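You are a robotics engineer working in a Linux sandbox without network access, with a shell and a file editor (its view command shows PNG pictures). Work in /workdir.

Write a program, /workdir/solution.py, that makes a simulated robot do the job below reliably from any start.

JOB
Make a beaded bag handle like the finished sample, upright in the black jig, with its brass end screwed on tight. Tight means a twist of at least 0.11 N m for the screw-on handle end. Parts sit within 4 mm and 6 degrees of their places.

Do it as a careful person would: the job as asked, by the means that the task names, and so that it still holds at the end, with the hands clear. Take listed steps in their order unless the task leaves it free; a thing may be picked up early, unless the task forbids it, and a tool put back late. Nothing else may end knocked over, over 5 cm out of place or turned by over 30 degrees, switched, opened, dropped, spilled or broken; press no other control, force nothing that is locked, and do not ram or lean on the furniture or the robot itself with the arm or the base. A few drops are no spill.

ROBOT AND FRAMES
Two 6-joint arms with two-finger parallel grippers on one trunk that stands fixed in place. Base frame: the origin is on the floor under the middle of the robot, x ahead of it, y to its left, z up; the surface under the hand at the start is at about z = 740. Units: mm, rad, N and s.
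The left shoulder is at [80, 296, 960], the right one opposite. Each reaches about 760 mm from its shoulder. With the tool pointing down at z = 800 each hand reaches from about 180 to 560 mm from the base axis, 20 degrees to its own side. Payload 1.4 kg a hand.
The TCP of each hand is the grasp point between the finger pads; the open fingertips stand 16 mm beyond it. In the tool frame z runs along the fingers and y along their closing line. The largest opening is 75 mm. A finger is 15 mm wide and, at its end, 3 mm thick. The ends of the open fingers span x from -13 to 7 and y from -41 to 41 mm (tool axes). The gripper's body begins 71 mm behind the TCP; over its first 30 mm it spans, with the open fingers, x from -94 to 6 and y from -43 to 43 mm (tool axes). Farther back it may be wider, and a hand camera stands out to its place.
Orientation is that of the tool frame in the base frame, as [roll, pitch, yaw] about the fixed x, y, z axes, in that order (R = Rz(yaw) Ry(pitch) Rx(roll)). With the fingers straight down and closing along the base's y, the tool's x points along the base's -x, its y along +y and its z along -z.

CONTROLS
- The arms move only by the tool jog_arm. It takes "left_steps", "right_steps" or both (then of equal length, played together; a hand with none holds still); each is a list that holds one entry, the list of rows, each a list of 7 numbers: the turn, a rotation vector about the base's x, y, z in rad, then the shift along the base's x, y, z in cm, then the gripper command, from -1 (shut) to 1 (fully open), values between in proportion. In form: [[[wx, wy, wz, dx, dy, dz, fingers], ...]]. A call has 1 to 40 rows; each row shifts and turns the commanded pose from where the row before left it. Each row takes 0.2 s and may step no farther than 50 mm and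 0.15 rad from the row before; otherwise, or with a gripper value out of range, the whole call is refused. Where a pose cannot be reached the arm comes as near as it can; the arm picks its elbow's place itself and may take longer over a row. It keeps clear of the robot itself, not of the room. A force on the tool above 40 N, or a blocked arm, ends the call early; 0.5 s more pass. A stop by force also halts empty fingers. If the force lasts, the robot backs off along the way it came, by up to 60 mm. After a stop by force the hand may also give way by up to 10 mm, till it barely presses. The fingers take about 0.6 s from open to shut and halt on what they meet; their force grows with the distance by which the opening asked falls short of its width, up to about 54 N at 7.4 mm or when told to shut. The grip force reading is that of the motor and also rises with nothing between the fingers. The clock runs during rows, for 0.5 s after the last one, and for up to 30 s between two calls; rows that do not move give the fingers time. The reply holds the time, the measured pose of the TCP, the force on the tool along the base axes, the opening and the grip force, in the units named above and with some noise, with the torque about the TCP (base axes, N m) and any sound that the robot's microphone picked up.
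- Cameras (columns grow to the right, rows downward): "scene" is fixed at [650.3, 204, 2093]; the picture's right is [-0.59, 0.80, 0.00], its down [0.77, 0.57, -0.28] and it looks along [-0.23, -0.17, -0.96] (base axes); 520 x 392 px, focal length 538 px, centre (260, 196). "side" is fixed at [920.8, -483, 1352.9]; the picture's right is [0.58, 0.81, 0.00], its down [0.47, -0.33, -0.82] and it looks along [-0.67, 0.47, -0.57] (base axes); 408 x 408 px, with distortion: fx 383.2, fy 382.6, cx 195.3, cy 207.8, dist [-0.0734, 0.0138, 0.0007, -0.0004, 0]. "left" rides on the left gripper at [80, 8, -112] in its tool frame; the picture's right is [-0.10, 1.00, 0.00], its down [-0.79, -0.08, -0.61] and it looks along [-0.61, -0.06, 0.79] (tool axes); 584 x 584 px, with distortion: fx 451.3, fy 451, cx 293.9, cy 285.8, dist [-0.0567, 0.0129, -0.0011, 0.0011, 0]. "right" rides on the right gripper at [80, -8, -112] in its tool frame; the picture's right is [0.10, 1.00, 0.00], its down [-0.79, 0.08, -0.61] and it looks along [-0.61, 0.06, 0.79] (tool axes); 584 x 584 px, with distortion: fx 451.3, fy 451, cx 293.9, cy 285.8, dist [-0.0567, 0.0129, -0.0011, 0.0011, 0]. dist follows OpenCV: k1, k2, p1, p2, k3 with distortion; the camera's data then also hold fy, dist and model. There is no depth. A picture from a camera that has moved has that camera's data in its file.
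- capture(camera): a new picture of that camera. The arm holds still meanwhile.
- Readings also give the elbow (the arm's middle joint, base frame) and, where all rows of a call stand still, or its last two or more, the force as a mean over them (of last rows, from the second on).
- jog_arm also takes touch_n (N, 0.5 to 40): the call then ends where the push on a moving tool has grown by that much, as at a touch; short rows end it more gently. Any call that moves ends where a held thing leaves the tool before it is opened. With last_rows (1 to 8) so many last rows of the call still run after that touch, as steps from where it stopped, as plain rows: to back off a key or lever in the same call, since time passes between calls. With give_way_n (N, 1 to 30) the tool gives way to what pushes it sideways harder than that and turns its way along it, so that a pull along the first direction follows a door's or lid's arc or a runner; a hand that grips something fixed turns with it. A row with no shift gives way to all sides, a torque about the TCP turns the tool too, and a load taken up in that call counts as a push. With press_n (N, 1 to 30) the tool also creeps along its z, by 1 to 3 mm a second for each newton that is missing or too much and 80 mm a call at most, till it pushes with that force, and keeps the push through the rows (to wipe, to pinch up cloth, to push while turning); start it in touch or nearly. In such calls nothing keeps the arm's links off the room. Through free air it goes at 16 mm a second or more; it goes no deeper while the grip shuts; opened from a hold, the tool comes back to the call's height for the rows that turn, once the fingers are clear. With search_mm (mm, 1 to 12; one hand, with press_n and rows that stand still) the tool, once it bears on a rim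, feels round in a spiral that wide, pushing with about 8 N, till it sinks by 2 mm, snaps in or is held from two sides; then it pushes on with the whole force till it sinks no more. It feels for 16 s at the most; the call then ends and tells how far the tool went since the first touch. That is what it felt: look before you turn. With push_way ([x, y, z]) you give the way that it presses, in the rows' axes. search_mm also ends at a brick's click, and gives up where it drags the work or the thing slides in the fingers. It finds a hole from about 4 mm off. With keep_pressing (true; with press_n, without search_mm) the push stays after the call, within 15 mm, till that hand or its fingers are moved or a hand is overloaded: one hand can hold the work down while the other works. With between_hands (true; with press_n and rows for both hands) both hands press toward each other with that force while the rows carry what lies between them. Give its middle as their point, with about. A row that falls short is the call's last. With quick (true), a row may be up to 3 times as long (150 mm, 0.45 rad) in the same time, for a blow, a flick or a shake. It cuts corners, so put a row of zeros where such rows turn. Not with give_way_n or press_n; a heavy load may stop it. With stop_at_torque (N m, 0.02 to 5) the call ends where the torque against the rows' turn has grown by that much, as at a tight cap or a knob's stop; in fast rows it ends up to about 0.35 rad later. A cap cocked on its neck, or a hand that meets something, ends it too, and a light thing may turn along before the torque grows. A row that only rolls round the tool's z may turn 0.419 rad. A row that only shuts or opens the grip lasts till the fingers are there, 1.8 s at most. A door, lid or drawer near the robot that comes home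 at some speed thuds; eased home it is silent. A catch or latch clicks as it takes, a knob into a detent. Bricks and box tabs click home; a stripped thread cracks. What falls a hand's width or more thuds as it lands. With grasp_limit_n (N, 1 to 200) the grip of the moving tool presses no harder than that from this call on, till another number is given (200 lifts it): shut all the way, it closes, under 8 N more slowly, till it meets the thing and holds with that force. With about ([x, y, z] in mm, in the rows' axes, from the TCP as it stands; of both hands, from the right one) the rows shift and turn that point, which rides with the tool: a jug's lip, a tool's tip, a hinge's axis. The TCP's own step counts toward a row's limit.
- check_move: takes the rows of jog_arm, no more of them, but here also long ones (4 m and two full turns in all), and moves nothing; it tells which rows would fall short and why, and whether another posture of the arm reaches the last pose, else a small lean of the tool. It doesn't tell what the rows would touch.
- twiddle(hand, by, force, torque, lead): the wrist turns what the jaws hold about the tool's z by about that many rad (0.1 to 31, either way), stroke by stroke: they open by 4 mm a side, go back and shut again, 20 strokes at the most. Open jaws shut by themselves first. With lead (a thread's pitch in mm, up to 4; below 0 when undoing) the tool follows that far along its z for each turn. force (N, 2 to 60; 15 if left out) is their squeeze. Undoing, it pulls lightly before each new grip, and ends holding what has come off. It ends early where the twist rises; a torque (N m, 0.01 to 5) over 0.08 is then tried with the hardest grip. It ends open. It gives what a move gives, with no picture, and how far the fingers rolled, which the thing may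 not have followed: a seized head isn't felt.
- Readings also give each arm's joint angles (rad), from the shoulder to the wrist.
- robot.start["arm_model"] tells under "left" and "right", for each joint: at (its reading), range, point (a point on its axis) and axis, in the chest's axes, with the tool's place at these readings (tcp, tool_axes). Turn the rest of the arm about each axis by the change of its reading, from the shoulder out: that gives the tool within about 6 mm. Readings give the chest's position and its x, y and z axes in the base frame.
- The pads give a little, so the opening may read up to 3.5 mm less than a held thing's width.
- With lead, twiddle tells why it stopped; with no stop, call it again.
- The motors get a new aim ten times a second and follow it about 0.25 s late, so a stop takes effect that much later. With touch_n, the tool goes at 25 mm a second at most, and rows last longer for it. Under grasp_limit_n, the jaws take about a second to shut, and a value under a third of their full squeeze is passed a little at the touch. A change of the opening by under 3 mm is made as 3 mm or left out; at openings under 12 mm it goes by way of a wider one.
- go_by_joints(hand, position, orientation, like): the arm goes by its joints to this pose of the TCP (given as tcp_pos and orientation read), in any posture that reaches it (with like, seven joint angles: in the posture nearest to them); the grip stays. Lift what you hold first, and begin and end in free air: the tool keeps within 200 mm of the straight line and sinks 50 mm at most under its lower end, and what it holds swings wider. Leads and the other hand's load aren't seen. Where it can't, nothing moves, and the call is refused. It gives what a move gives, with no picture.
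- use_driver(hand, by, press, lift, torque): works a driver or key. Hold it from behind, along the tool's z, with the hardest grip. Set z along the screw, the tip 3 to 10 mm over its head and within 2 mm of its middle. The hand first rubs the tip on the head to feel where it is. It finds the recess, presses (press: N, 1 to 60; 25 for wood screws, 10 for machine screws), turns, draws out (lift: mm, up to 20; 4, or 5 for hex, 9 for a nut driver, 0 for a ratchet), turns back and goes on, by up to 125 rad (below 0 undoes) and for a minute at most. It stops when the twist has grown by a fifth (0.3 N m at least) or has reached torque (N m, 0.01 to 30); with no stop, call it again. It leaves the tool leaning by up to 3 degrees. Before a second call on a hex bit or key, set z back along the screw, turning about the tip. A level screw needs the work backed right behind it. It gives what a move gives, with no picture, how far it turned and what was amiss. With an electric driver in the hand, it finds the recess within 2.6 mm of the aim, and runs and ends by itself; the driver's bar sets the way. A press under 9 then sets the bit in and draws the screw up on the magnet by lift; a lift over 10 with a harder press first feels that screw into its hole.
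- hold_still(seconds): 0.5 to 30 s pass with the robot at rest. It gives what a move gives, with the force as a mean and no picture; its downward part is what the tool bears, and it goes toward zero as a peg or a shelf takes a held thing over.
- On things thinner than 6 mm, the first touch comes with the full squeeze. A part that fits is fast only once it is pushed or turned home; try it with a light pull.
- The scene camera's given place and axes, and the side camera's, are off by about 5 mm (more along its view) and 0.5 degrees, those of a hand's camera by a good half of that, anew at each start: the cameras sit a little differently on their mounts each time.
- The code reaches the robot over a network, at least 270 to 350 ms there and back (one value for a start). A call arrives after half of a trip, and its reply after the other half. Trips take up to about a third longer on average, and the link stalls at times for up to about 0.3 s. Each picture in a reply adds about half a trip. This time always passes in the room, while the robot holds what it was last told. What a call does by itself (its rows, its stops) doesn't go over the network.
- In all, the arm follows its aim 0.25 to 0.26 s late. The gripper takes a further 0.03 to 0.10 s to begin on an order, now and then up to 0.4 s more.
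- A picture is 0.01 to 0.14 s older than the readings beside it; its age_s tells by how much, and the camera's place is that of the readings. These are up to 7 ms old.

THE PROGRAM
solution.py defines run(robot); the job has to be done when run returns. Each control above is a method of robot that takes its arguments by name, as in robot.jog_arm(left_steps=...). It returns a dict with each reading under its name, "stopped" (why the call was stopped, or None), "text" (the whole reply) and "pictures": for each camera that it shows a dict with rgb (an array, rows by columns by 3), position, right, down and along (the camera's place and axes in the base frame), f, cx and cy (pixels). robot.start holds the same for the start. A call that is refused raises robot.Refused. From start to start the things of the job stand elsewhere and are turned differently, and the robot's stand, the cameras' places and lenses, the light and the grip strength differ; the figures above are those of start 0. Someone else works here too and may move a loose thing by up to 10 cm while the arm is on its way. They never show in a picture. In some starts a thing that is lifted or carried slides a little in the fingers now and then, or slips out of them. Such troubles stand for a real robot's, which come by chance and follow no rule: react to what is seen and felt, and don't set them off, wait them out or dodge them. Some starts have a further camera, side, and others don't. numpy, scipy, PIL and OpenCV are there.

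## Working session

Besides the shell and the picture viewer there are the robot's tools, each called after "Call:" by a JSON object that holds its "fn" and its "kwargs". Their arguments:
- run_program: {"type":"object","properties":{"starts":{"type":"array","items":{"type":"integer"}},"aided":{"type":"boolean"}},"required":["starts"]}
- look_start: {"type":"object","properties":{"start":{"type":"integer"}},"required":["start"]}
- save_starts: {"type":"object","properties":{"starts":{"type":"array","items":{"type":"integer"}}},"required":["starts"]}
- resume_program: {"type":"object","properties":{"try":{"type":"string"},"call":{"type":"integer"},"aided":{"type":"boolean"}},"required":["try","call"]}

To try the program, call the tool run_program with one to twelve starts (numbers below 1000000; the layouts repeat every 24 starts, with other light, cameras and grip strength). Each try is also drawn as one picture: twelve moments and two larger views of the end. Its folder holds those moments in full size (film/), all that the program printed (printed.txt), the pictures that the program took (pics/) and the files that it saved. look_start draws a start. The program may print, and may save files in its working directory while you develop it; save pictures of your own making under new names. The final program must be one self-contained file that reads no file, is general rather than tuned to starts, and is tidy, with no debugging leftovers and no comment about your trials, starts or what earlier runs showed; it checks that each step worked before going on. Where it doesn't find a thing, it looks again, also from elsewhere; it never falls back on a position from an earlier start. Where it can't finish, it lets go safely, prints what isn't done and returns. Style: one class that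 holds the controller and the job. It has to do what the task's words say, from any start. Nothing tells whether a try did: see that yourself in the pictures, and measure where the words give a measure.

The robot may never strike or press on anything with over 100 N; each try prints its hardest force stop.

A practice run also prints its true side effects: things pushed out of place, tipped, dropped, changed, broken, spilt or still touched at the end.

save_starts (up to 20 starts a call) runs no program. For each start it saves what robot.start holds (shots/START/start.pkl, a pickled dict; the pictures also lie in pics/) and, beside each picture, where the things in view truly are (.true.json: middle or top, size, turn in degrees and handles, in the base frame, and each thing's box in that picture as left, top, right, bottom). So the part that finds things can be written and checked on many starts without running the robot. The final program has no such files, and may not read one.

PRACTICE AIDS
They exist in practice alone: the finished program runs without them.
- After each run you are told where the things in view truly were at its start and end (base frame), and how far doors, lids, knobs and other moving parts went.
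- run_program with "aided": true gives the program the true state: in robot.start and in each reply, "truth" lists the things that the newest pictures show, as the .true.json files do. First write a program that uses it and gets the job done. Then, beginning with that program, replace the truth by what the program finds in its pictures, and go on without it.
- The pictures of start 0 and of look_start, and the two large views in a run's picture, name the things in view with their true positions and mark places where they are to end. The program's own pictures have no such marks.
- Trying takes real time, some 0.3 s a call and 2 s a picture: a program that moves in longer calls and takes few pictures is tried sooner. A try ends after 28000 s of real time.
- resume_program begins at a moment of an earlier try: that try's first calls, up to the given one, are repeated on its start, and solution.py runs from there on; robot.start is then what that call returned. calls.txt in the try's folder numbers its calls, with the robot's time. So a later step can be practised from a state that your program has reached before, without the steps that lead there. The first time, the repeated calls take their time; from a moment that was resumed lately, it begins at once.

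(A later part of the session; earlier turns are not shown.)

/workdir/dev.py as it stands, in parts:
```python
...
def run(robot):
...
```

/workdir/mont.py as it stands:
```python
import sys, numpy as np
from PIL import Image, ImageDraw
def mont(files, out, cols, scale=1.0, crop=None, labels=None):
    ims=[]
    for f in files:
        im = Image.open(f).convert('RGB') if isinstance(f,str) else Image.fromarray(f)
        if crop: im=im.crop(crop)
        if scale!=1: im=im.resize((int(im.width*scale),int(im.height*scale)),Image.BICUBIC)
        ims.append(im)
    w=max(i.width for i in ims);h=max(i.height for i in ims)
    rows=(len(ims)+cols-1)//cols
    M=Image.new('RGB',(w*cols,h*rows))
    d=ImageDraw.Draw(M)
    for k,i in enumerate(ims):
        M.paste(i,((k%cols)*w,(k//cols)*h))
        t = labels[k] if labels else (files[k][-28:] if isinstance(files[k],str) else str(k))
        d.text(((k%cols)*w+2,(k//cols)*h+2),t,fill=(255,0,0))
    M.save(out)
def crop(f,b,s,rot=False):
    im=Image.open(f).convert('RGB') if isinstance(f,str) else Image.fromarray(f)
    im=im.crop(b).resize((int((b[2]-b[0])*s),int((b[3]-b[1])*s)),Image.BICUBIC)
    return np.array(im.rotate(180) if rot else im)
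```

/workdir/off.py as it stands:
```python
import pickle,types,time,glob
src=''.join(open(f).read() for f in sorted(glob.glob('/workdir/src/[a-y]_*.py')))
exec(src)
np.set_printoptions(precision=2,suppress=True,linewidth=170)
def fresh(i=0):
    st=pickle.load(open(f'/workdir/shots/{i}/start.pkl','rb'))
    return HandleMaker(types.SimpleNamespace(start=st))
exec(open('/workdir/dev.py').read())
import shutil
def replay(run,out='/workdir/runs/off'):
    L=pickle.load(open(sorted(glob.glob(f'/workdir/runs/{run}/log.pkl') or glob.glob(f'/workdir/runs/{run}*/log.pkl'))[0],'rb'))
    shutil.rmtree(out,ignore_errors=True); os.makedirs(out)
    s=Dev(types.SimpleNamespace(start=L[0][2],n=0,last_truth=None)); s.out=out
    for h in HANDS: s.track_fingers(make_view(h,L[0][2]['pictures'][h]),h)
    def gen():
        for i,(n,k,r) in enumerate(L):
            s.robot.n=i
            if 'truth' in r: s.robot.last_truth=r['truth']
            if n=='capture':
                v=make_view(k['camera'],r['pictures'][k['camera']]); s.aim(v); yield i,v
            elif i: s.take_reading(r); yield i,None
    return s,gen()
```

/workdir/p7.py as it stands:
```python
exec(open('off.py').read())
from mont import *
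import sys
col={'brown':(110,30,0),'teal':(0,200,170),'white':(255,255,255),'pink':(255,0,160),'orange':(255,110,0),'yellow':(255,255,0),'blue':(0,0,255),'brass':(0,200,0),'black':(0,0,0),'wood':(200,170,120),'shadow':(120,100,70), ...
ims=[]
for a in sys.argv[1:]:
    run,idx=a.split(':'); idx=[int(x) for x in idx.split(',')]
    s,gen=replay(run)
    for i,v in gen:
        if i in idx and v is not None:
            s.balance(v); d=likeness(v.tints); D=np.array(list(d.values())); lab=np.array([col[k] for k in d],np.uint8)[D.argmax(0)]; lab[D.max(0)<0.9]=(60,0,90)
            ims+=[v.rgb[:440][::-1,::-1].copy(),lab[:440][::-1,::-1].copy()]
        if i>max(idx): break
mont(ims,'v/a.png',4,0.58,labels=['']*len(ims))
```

Call:
{"fn": "run_program", "kwargs": {"starts": [100,101,102,103,104,47,73,29], "aided": true}}

```text
start 100: the program ran to its end; ended at 517 s after 245 calls; force stops 0; side effects: none; picture: runs/030_start100/film.png
truly, at the start (base frame, mm): handle rod middle [490.0, -232.0, 766.0], turned -160.0 degrees; small round bead middle [498.0, 196.0, 759.0], turned -78.0 degrees; drum bead middle [416.0, 291.0, 757.0], turned -78.0 degrees; round bead middle [568.0, 155.0, 760.0], turned -78.0 degrees; barrel bead middle [451.0, 130.0, 760.0], turned -78.0 degrees; large round bead middle [545.0, 263.0, 763.0], turned -78.0 degrees; barrel bead middle [475.0, 304.0, 760.0], turned -78.0 degrees; round bead middle [428.0, 237.0, 760.0], turned -78.0 degrees; drum bead middle [509.0, 142.0, 757.0], turned -78.0 degrees; small round bead middle [533.0, 316.0, 759.0], turned -78.0 degrees; screw-on handle end middle [497.0, -87.0, 759.0], turned -104.0 degrees; rod rest middle [487.0, -225.0, 755.0], turned -70.0 degrees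; disc bead middle [439.0, 184.0, 755.0], turned -78.0 degrees; bicone bead middle [486.0, 250.0, 760.0], turned -78.0 degrees; bead board middle [492.0, 223.0, 748.0], turned -78.0 degrees
truly, at the end (base frame, mm): handle rod middle [550.0, -1.0, 859.0], turned 90.0 degrees; small round bead middle [551.0, -1.0, 793.0], turned -102.0 degrees; drum bead middle [416.0, 291.0, 757.0], turned -78.0 degrees; round bead middle [568.0, 155.0, 760.0], turned -78.0 degrees; barrel bead middle [450.0, 130.0, 760.0], turned -78.0 degrees; large round bead middle [545.0, 263.0, 763.0], turned -78.0 degrees; barrel bead middle [474.0, 304.0, 760.0], turned -78.0 degrees; round bead middle [427.0, 237.0, 760.0], turned -78.0 degrees; drum bead middle [550.0, -1.0, 809.0], turned -88.0 degrees; small round bead middle [533.0, 316.0, 759.0], turned -78.0 degrees; screw-on handle end middle [497.0, -87.0, 759.0], turned -104.0 degrees; bicone bead middle [486.0, 250.0, 760.0], turned -78.0 degrees; disc bead middle [439.0, 184.0, 755.0], turned -78.0 degrees; rod rest middle [487.0, -225.0, 755.0], turned -70.0 degrees; bead board middle [492.0, 223.0, 748.0], turned -78.0 degrees
SETBACK the white bead 1 is not where it was
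SETBACK the white bead 2 is not where it was
SETBACK the white bead 1 is not where it was
SETBACK the white bead 2 is not where it was
SETBACK the white bead 1 is not where it was
SETBACK the white bead 1 is not where it was
Not done: threading the beads, screwing the end on tight, the last check (the white bead 1 is not where it was).

start 101: the program ran to its end; ended at 1239 s after 605 calls; force stops 0; side effects: none; picture: runs/030_start101/film.png
truly, at the start (base frame, mm): handle rod middle [472.0, -183.0, 766.0], turned -165.0 degrees; small round bead middle [470.0, 173.0, 759.0], turned -73.0 degrees; drum bead middle [381.0, 261.0, 757.0], turned -73.0 degrees; round bead middle [543.0, 137.0, 760.0], turned -73.0 degrees; barrel bead middle [428.0, 103.0, 760.0], turned -73.0 degrees; large round bead middle [512.0, 243.0, 763.0], turned -73.0 degrees; barrel bead middle [439.0, 278.0, 760.0], turned -73.0 degrees; round bead middle [397.0, 208.0, 760.0], turned -73.0 degrees; drum bead middle [486.0, 120.0, 757.0], turned -73.0 degrees; small round bead middle [496.0, 295.0, 759.0], turned -73.0 degrees; screw-on handle end middle [692.0, -172.0, 759.0], turned -85.0 degrees; rod rest middle [470.0, -176.0, 755.0], turned -75.0 degrees; disc bead middle [413.0, 156.0, 755.0], turned -73.0 degrees; bicone bead middle [454.0, 226.0, 760.0], turned -73.0 degrees; bead board middle [462.0, 199.0, 748.0], turned -73.0 degrees
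truly, at the end (base frame, mm): handle rod middle [550.0, 0.0, 859.0], turned 88.0 degrees; small round bead middle [550.0, 0.0, 793.0], turned -92.0 degrees; drum bead middle [550.0, -1.0, 930.0], turned -103.0 degrees; round bead middle [550.0, -1.0, 827.0], turned -87.0 degrees; barrel bead middle [550.0, -1.0, 847.0], turned -82.0 degrees; large round bead middle [550.0, -1.0, 870.0], turned -104.0 degrees; barrel bead middle [550.0, -1.0, 892.0], turned -103.0 degrees; round bead middle [550.0, -1.0, 912.0], turned -90.0 degrees; drum bead middle [550.0, 0.0, 809.0], turned -80.0 degrees; small round bead middle [550.0, -1.0, 946.0], turned -106.0 degrees; screw-on handle end middle [550.0, 0.0, 975.0], turned -90.0 degrees; bicone bead middle [454.0, 226.0, 760.0], turned -73.0 degrees; disc bead middle [412.0, 156.0, 755.0], turned -73.0 degrees; bead board middle [462.0, 199.0, 748.0], turned -73.0 degrees; rod rest middle [469.0, -176.0, 755.0], turned -74.0 degrees
Done: brown, teal, white, pink, orange, pink, white, teal, brown, and the brass end tight with 0.28 N m.

start 102: the program ran to its end; ended at 516 s after 259 calls; force stops 0; side effects: none; picture: runs/030_start102/film.png
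truly, at the start (base frame, mm): handle rod middle [436.0, -269.0, 766.0], turned 170.0 degrees; small round bead middle [429.0, 140.0, 759.0], turned -55.0 degrees; drum bead middle [317.0, 195.0, 757.0], turned -55.0 degrees; round bead middle [510.0, 130.0, 760.0], turned -55.0 degrees; barrel bead middle [412.0, 61.0, 760.0], turned -55.0 degrees; large round bead middle [446.0, 220.0, 763.0], turned -55.0 degrees; barrel bead middle [365.0, 230.0, 760.0], turned -55.0 degrees; round bead middle [348.0, 150.0, 760.0], turned -55.0 degrees; drum bead middle [461.0, 95.0, 757.0], turned -55.0 degrees; small round bead middle [414.0, 265.0, 759.0], turned -55.0 degrees; screw-on handle end middle [544.0, -252.0, 759.0], turned -102.0 degrees; rod rest middle [437.0, -262.0, 755.0], turned -100.0 degrees; disc bead middle [380.0, 105.0, 755.0], turned -55.0 degrees; bicone bead middle [397.0, 185.0, 760.0], turned -55.0 degrees; bead board middle [413.0, 163.0, 748.0], turned -55.0 degrees
truly, at the end (base frame, mm): handle rod middle [550.0, 0.0, 859.0], turned 90.0 degrees; small round bead middle [550.0, 0.0, 793.0], turned -62.0 degrees; drum bead middle [316.0, 195.0, 757.0], turned -55.0 degrees; round bead middle [510.0, 130.0, 760.0], turned -55.0 degrees; barrel bead middle [412.0, 61.0, 760.0], turned -55.0 degrees; large round bead middle [446.0, 220.0, 763.0], turned -55.0 degrees; barrel bead middle [365.0, 230.0, 760.0], turned -55.0 degrees; round bead middle [348.0, 150.0, 760.0], turned -55.0 degrees; drum bead middle [550.0, 0.0, 809.0], turned -56.0 degrees; small round bead middle [414.0, 265.0, 759.0], turned -55.0 degrees; screw-on handle end middle [544.0, -252.0, 759.0], turned -102.0 degrees; rod rest middle [437.0, -262.0, 755.0], turned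 -100.0 degrees; bicone bead middle [397.0, 185.0, 760.0], turned -55.0 degrees; bead board middle [413.0, 163.0, 748.0], turned -55.0 degrees; disc bead middle [380.0, 105.0, 755.0], turned -55.0 degrees
SETBACK the white bead 1 is not where it was
SETBACK the white bead 2 is not where it was
SETBACK the white bead 1 is not where it was
SETBACK the white bead 1 is not where it was
SETBACK the white bead 2 is not where it was
SETBACK the white bead 1 is not where it was
Not done: threading the beads, screwing the end on tight, the last check (the white bead 1 is not where it was).

start 103: the program ran to its end; ended at 813 s after 418 calls; force stops 0; side effects: none; picture: runs/030_start103/film.png
truly, at the start (base frame, mm): handle rod middle [519.0, -248.0, 766.0], turned 168.0 degrees; small round bead middle [434.0, 189.0, 759.0], turned -87.0 degrees; drum bead middle [368.0, 296.0, 757.0], turned -87.0 degrees; round bead middle [496.0, 137.0, 760.0], turned -87.0 degrees; barrel bead middle [377.0, 131.0, 760.0], turned -87.0 degrees; large round bead middle [491.0, 247.0, 763.0], turned -87.0 degrees; barrel bead middle [428.0, 299.0, 760.0], turned -87.0 degrees; round bead middle [371.0, 241.0, 760.0], turned -87.0 degrees; drum bead middle [436.0, 134.0, 757.0], turned -87.0 degrees; small round bead middle [488.0, 302.0, 759.0], turned -87.0 degrees; screw-on handle end middle [685.0, -175.0, 759.0], turned -77.0 degrees; bicone bead middle [431.0, 244.0, 760.0], turned -87.0 degrees; disc bead middle [374.0, 186.0, 755.0], turned -87.0 degrees; rod rest middle [521.0, -241.0, 755.0], turned -102.0 degrees; bead board middle [432.0, 217.0, 748.0], turned -87.0 degrees
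truly, at the end (base frame, mm): handle rod middle [550.0, 0.0, 859.0], turned 90.0 degrees; small round bead middle [551.0, 0.0, 793.0], turned -102.0 degrees; drum bead middle [368.0, 297.0, 757.0], turned -87.0 degrees; round bead middle [496.0, 138.0, 760.0], turned -87.0 degrees; barrel bead middle [551.0, 0.0, 892.0], turned -90.0 degrees; large round bead middle [550.0, 0.0, 869.0], turned -103.0 degrees; barrel bead middle [550.0, 0.0, 847.0], turned -131.0 degrees; round bead middle [550.0, 0.0, 827.0], turned -108.0 degrees; drum bead middle [550.0, 0.0, 809.0], turned -99.0 degrees; small round bead middle [488.0, 303.0, 759.0], turned -87.0 degrees; screw-on handle end middle [685.0, -175.0, 759.0], turned -77.0 degrees; bicone bead middle [431.0, 245.0, 760.0], turned -87.0 degrees; disc bead middle [373.0, 187.0, 755.0], turned -87.0 degrees; bead board middle [432.0, 218.0, 748.0], turned -87.0 degrees; rod rest middle [521.0, -241.0, 755.0], turned -102.0 degrees
SETBACK the white bead 1 is not where it was
SETBACK the white bead 1 is not where it was
SETBACK the white bead 1 is not where it was
SETBACK the white bead 1 is not where it was
SETBACK the white bead 1 is not where it was
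SETBACK the white bead 1 is not where it was
SETBACK the white bead 1 is not where it was
Not done: threading the beads, screwing the end on tight, the last check (the white bead 1 is not where it was).

start 104: the program ran to its end; ended at 1249 s after 651 calls; force stops 0; side effects: none; picture: runs/030_start104/film.png
truly, at the start (base frame, mm): handle rod middle [430.0, -295.0, 766.0], turned -164.0 degrees; small round bead middle [535.0, 198.0, 759.0], turned -90.0 degrees; drum bead middle [475.0, 307.0, 757.0], turned -90.0 degrees; round bead middle [596.0, 143.0, 760.0], turned -90.0 degrees; barrel bead middle [476.0, 142.0, 760.0], turned -90.0 degrees; large round bead middle [595.0, 253.0, 763.0], turned -90.0 degrees; barrel bead middle [535.0, 308.0, 760.0], turned -90.0 degrees; round bead middle [475.0, 252.0, 760.0], turned -90.0 degrees; drum bead middle [536.0, 143.0, 757.0], turned -90.0 degrees; small round bead middle [595.0, 308.0, 759.0], turned -90.0 degrees; screw-on handle end middle [695.0, -169.0, 759.0], turned -113.0 degrees; rod rest middle [427.0, -289.0, 755.0], turned -74.0 degrees; disc bead middle [475.0, 197.0, 755.0], turned -90.0 degrees; bicone bead middle [535.0, 253.0, 760.0], turned -90.0 degrees; bead board middle [535.0, 225.0, 748.0], turned -90.0 degrees
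truly, at the end (base frame, mm): handle rod middle [550.0, 0.0, 859.0], turned 88.0 degrees; small round bead middle [549.0, -1.0, 793.0], turned -108.0 degrees; drum bead middle [549.0, -1.0, 930.0], turned -124.0 degrees; round bead middle [550.0, -1.0, 827.0], turned -103.0 degrees; barrel bead middle [550.0, -1.0, 847.0], turned -103.0 degrees; large round bead middle [549.0, 0.0, 870.0], turned -123.0 degrees; barrel bead middle [550.0, -1.0, 892.0], turned -124.0 degrees; round bead middle [549.0, -1.0, 912.0], turned -115.0 degrees; drum bead middle [550.0, 0.0, 809.0], turned -96.0 degrees; small round bead middle [550.0, -1.0, 946.0], turned -127.0 degrees; screw-on handle end middle [550.0, 0.0, 975.0], turned -86.0 degrees; rod rest middle [426.0, -289.0, 755.0], turned -73.0 degrees; disc bead middle [475.0, 198.0, 755.0], turned -90.0 degrees; bicone bead middle [535.0, 253.0, 760.0], turned -90.0 degrees; bead board middle [535.0, 225.0, 748.0], turned -90.0 degrees
SETBACK the fingers did not get hold of the end
Done: brown, teal, white, pink, orange, pink, white, teal, brown, and the brass end tight with 0.26 N m.

start 47: the program ran to its end; ended at 1278 s after 664 calls; force stops 0; side effects: none; picture: runs/030_start47/film.png
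truly, at the start (base frame, mm): handle rod middle [597.0, -324.0, 766.0], turned 144.0 degrees; small round bead middle [484.0, 246.0, 759.0], turned -124.0 degrees; drum bead middle [495.0, 371.0, 757.0], turned -124.0 degrees; round bead middle [503.0, 167.0, 760.0], turned -124.0 degrees; barrel bead middle [403.0, 234.0, 760.0], turned -124.0 degrees; large round bead middle [564.0, 259.0, 763.0], turned -124.0 degrees; barrel bead middle [545.0, 338.0, 760.0], turned -124.0 degrees; round bead middle [464.0, 325.0, 760.0], turned -124.0 degrees; drum bead middle [453.0, 200.0, 757.0], turned -124.0 degrees; small round bead middle [595.0, 305.0, 759.0], turned -124.0 degrees; screw-on handle end middle [733.0, -99.0, 759.0], turned -70.0 degrees; disc bead middle [434.0, 279.0, 755.0], turned -124.0 degrees; bicone bead middle [514.0, 292.0, 760.0], turned -124.0 degrees; bead board middle [499.0, 269.0, 748.0], turned -124.0 degrees
truly, at the end (base frame, mm): handle rod middle [550.0, 0.0, 859.0], turned 88.0 degrees; small round bead middle [550.0, 0.0, 793.0], turned -158.0 degrees; drum bead middle [550.0, 0.0, 809.0], turned -166.0 degrees; round bead middle [550.0, -1.0, 827.0], turned -155.0 degrees; barrel bead middle [550.0, 0.0, 847.0], turned -148.0 degrees; large round bead middle [550.0, 0.0, 870.0], turned -154.0 degrees; barrel bead middle [550.0, 0.0, 892.0], turned -155.0 degrees; round bead middle [550.0, 0.0, 912.0], turned -157.0 degrees; drum bead middle [550.0, 0.0, 930.0], turned -147.0 degrees; small round bead middle [550.0, 0.0, 946.0], turned -157.0 degrees; screw-on handle end middle [550.0, 0.0, 975.0], turned -69.0 degrees; disc bead middle [434.0, 279.0, 755.0], turned -124.0 degrees; bicone bead middle [514.0, 292.0, 760.0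], turned -124.0 degrees; bead board middle [499.0, 269.0, 748.0], turned -124.0 degrees; rod rest middle [602.0, -319.0, 755.0], turned -126.0 degrees
Done: brown, teal, white, pink, orange, pink, white, teal, brown, and the brass end tight with 0.25 N m.

start 73: the program ran to its end; ended at 1270 s after 641 calls; force stops 0; side effects: none; picture: runs/030_start73/film.png
truly, at the start (base frame, mm): handle rod middle [524.0, -187.0, 766.0], turned 163.0 degrees; small round bead middle [422.0, 230.0, 759.0], turned -99.0 degrees; drum bead middle [379.0, 348.0, 757.0], turned -99.0 degrees; round bead middle [473.0, 167.0, 760.0], turned -99.0 degrees; barrel bead middle [355.0, 185.0, 760.0], turned -99.0 degrees; large round bead middle [490.0, 275.0, 763.0], turned -99.0 degrees; barrel bead middle [439.0, 339.0, 760.0], turned -99.0 degrees; round bead middle [371.0, 293.0, 760.0], turned -99.0 degrees; drum bead middle [414.0, 176.0, 757.0], turned -99.0 degrees; small round bead middle [498.0, 330.0, 759.0], turned -99.0 degrees; screw-on handle end middle [623.0, -90.0, 759.0], turned -123.0 degrees; disc bead middle [363.0, 239.0, 755.0], turned -99.0 degrees; bicone bead middle [430.0, 284.0, 760.0], turned -99.0 degrees; bead board middle [426.0, 257.0, 748.0], turned -99.0 degrees; rod rest middle [525.0, -180.0, 755.0], turned -107.0 degrees
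truly, at the end (base frame, mm): handle rod middle [550.0, 0.0, 859.0], turned 88.0 degrees; small round bead middle [551.0, 0.0, 946.0], turned -127.0 degrees; drum bead middle [551.0, -1.0, 930.0], turned -143.0 degrees; round bead middle [551.0, -1.0, 827.0], turned -105.0 degrees; barrel bead middle [551.0, 0.0, 892.0], turned -108.0 degrees; large round bead middle [551.0, 0.0, 870.0], turned -134.0 degrees; barrel bead middle [551.0, -1.0, 847.0], turned 111.0 degrees; round bead middle [551.0, -1.0, 912.0], turned -135.0 degrees; drum bead middle [550.0, 0.0, 809.0], turned -95.0 degrees; small round bead middle [550.0, -1.0, 793.0], turned -134.0 degrees; screw-on handle end middle [550.0, -1.0, 975.0], turned 88.0 degrees; disc bead middle [363.0, 239.0, 755.0], turned -98.0 degrees; bicone bead middle [430.0, 285.0, 760.0], turned -98.0 degrees; bead board middle [426.0, 257.0, 748.0], turned -98.0 degrees; rod rest middle [526.0, -180.0, 755.0], turned -107.0 degrees
Done: brown, teal, white, pink, orange, pink, white, teal, brown, and the brass end tight with 0.27 N m.

start 29: the program ran to its end; ended at 1336 s after 653 calls; force stops 0; side effects: none; picture: runs/030_start29/film.png
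truly, at the start (base frame, mm): handle rod middle [472.0, -183.0, 766.0], turned -165.0 degrees; small round bead middle [470.0, 173.0, 759.0], turned -73.0 degrees; drum bead middle [381.0, 261.0, 757.0], turned -73.0 degrees; round bead middle [543.0, 137.0, 760.0], turned -73.0 degrees; barrel bead middle [428.0, 103.0, 760.0], turned -73.0 degrees; large round bead middle [512.0, 243.0, 763.0], turned -73.0 degrees; barrel bead middle [439.0, 278.0, 760.0], turned -73.0 degrees; round bead middle [397.0, 208.0, 760.0], turned -73.0 degrees; drum bead middle [486.0, 120.0, 757.0], turned -73.0 degrees; small round bead middle [496.0, 295.0, 759.0], turned -73.0 degrees; screw-on handle end middle [692.0, -172.0, 759.0], turned -85.0 degrees; disc bead middle [413.0, 156.0, 755.0], turned -73.0 degrees; bicone bead middle [454.0, 226.0, 760.0], turned -73.0 degrees; bead board middle [462.0, 199.0, 748.0], turned -73.0 degrees; rod rest middle [470.0, -176.0, 755.0], turned -75.0 degrees
truly, at the end (base frame, mm): handle rod middle [550.0, 0.0, 859.0], turned 88.0 degrees; small round bead middle [550.0, 0.0, 793.0], turned -90.0 degrees; drum bead middle [550.0, 0.0, 930.0], turned -102.0 degrees; round bead middle [550.0, 0.0, 827.0], turned -87.0 degrees; barrel bead middle [550.0, 0.0, 847.0], turned -79.0 degrees; large round bead middle [550.0, 0.0, 870.0], turned -103.0 degrees; barrel bead middle [550.0, 0.0, 892.0], turned -110.0 degrees; round bead middle [550.0, 0.0, 912.0], turned -91.0 degrees; drum bead middle [550.0, 0.0, 809.0], turned -87.0 degrees; small round bead middle [550.0, 0.0, 946.0], turned -104.0 degrees; screw-on handle end middle [550.0, 0.0, 975.0], turned -83.0 degrees; bicone bead middle [454.0, 226.0, 760.0], turned -73.0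 degrees; disc bead middle [413.0, 156.0, 755.0], turned -73.0 degrees; bead board middle [462.0, 199.0, 748.0], turned -73.0 degrees; rod rest middle [470.0, -176.0, 755.0], turned -75.0 degrees
SETBACK the rod does not go in
Done: brown, teal, white, pink, orange, pink, white, teal, brown, and the brass end tight with 0.22 N m.
```

```bash
cd /workdir; for r in 100 102 103; do grep -B7 -m1 SETBACK runs/030_start$r/dbg.txt | sed -E 's/ +/ /g' | cut -c1-150; done; python3 - <<'E'
import re,subprocess
a=[]
for r in (100,102,103):
    l=[x for x in open(f'/workdir/runs/030_start{r}/dbg.txt') if 'SETBACK' in x][0]; a.append(f'030_start{r}:{re.match(r"\[(\d+)\]",l)[1]}')
print(a); subprocess.run(['python3','p7.py',*a])
E
```

```text
[154] jog left n=10 [ 71.77 -53.37 -68.05] -> [568.75 155.75 820.86] pitch 47.0 head -19.7 F [0.6, -0.6, -0.7] T [0.0, 0.0, -0.03] w 42.1 0.1 
[155] track left white bead 1 0.81 (0.81 n=190) px [-0.03 -1.68] pos [575.43 150.49 760.08] d [-0.12 0.05 0.07] z [ 0.14 -0.17] yaw -19.9
[156] jog left n=6 [ -2.01 -2.42 -34.7 ] -> [568.93 153.01 792.25] pitch 47.0 head -19.8 F [-4.2, 2.4, 1.4] T [-0.08, -0.03, -0.01] w 42.1 0.1 {'touch
[157] track left white bead 1 0.76 (0.73 n=195) px [-0.47 0.21] pos [575.34 150.51 760.18] d [-0.09 0.01 0.09] z [ 0.24 -0.21] yaw -19.9
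[157] COLOUR REJECT white bead 1
[157] track left white bead 1 0.75 (0.71 n=197) px [-0.43 0.15] pos [574.45 150.74 760.57] d [-0.99 0.25 0.49] z [ 0.47 -0.4 ] yaw -19.8
[157] COLOUR REJECT white bead 1
[157] SETBACK the white bead 1 is not where it was
[164] jog left n=6 [ -3.24 -1.09 -33.28] -> [509.34 125.74 792.93] pitch 49.4 head -20.1 F [1.4, -0.3, 0.3] T [-0.04, 0.06, 0.01] w 41.7 0.1 {'touch_n
[165] track left white bead 1 0.89 (0.86 n=192) px [-4.25 -0.4 ] pos [515.81 123.54 760.23] d [-0.1 0. 0.14] z [ 0.31 -0.44] yaw -19.6
[166] jog left n=2 [ -0.52 -1.47 -13.07] -> [510.58 125.56 780.01] pitch 49.3 head -20.1 F [-0.2, 0.2, -0.2] T [0.0, 0.04, -0.03] w 41.7 0.1 {'touch_n
[167] track left white bead 1 0.78 (0.76 n=194) px [-0.41 -0.81] pos [515.78 123.54 760.29] d [-0.04 0. 0.06] z [ 0.36 -0.39] yaw -19.7
[167] COLOUR REJECT white bead 1
[167] track left white bead 1 0.75 (0.76 n=195) px [-0.49 -1.01] pos [514.84 123.82 760.29] d [-0.98 0.28 0.06] z [ 0.84 -0.48] yaw -18.5
[167] COLOUR REJECT white bead 1
[167] SETBACK the white bead 1 is not where it was
[158] jog left n=6 [ -2.69 -0.11 -32.89] -> [499.81 134.68 792.96] pitch 49.2 head -19.7 F [-0.5, -0.2, 1.8] T [0.01, 0.03, 0.0] w 42.1 0.1 {'touch_n'
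[159] track left white bead 1 0.88 (0.86 n=197) px [-1.03 -1.64] pos [506.45 131.65 760.57] d [-0.09 0.04 0.14] z [ 0.54 -0.51] yaw -19.6
[160] jog left n=2 [ 1.89 -1.65 -11.28] -> [499.26 133.78 778.82] pitch 49.7 head -19.7 F [-1.7, 0.7, 1.1] T [0.02, 0.02, 0.01] w 42.1 0.1 {'touch_n':
[161] track left white bead 1 0.82 (0.75 n=200) px [ 0.61 -1.41] pos [506.4 131.66 760.67] d [-0.05 0.01 0.1 ] z [ 0.68 -0.5 ] yaw -19.7
[161] COLOUR REJECT white bead 1
[161] track left white bead 1 0.84 (0.82 n=199) px [ 0.66 -1.54] pos [505.37 132.37 760.64] d [-1.09 0.72 0.07] z [ 1.8 -0.69] yaw -20.2
[161] COLOUR REJECT white bead 1
[161] SETBACK the white bead 1 is not where it was
['030_start100:157', '030_start102:167', '030_start103:161']
```

View /workdir/v/a.png

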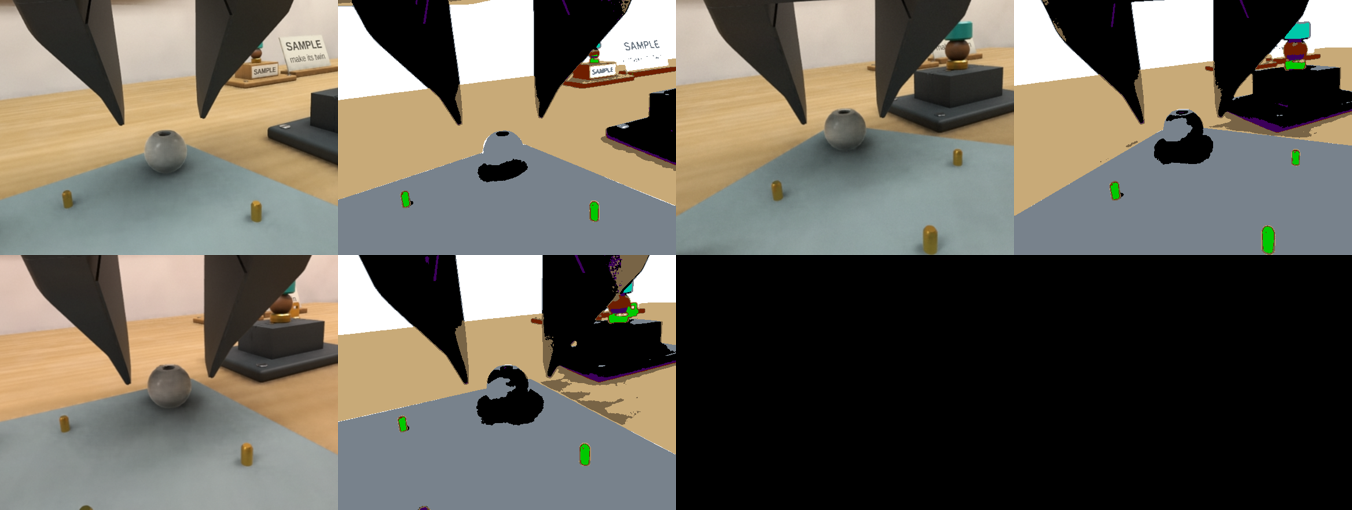

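```bash
cd /workdir && wc -l src/*.py && cat build.sh release.sh
```

```text
  367 src/a_geometry.py
  111 src/a_geometry_colours.py
   70 src/b_consts.py
  385 src/c_core.py
  174 src/d_find.py
  396 src/e_job.py
    4 src/z_run.py
 1507 total
#!/bin/bash
# usage: build.sh experiment.py
cd /workdir; cat src/[a-y]_*.py dev.py $1 > solution.py; python3 -m py_compile solution.py
#!/bin/bash
cd /workdir; cat src/[a-z]_*.py > solution.py; python3 -m py_compile solution.py
```

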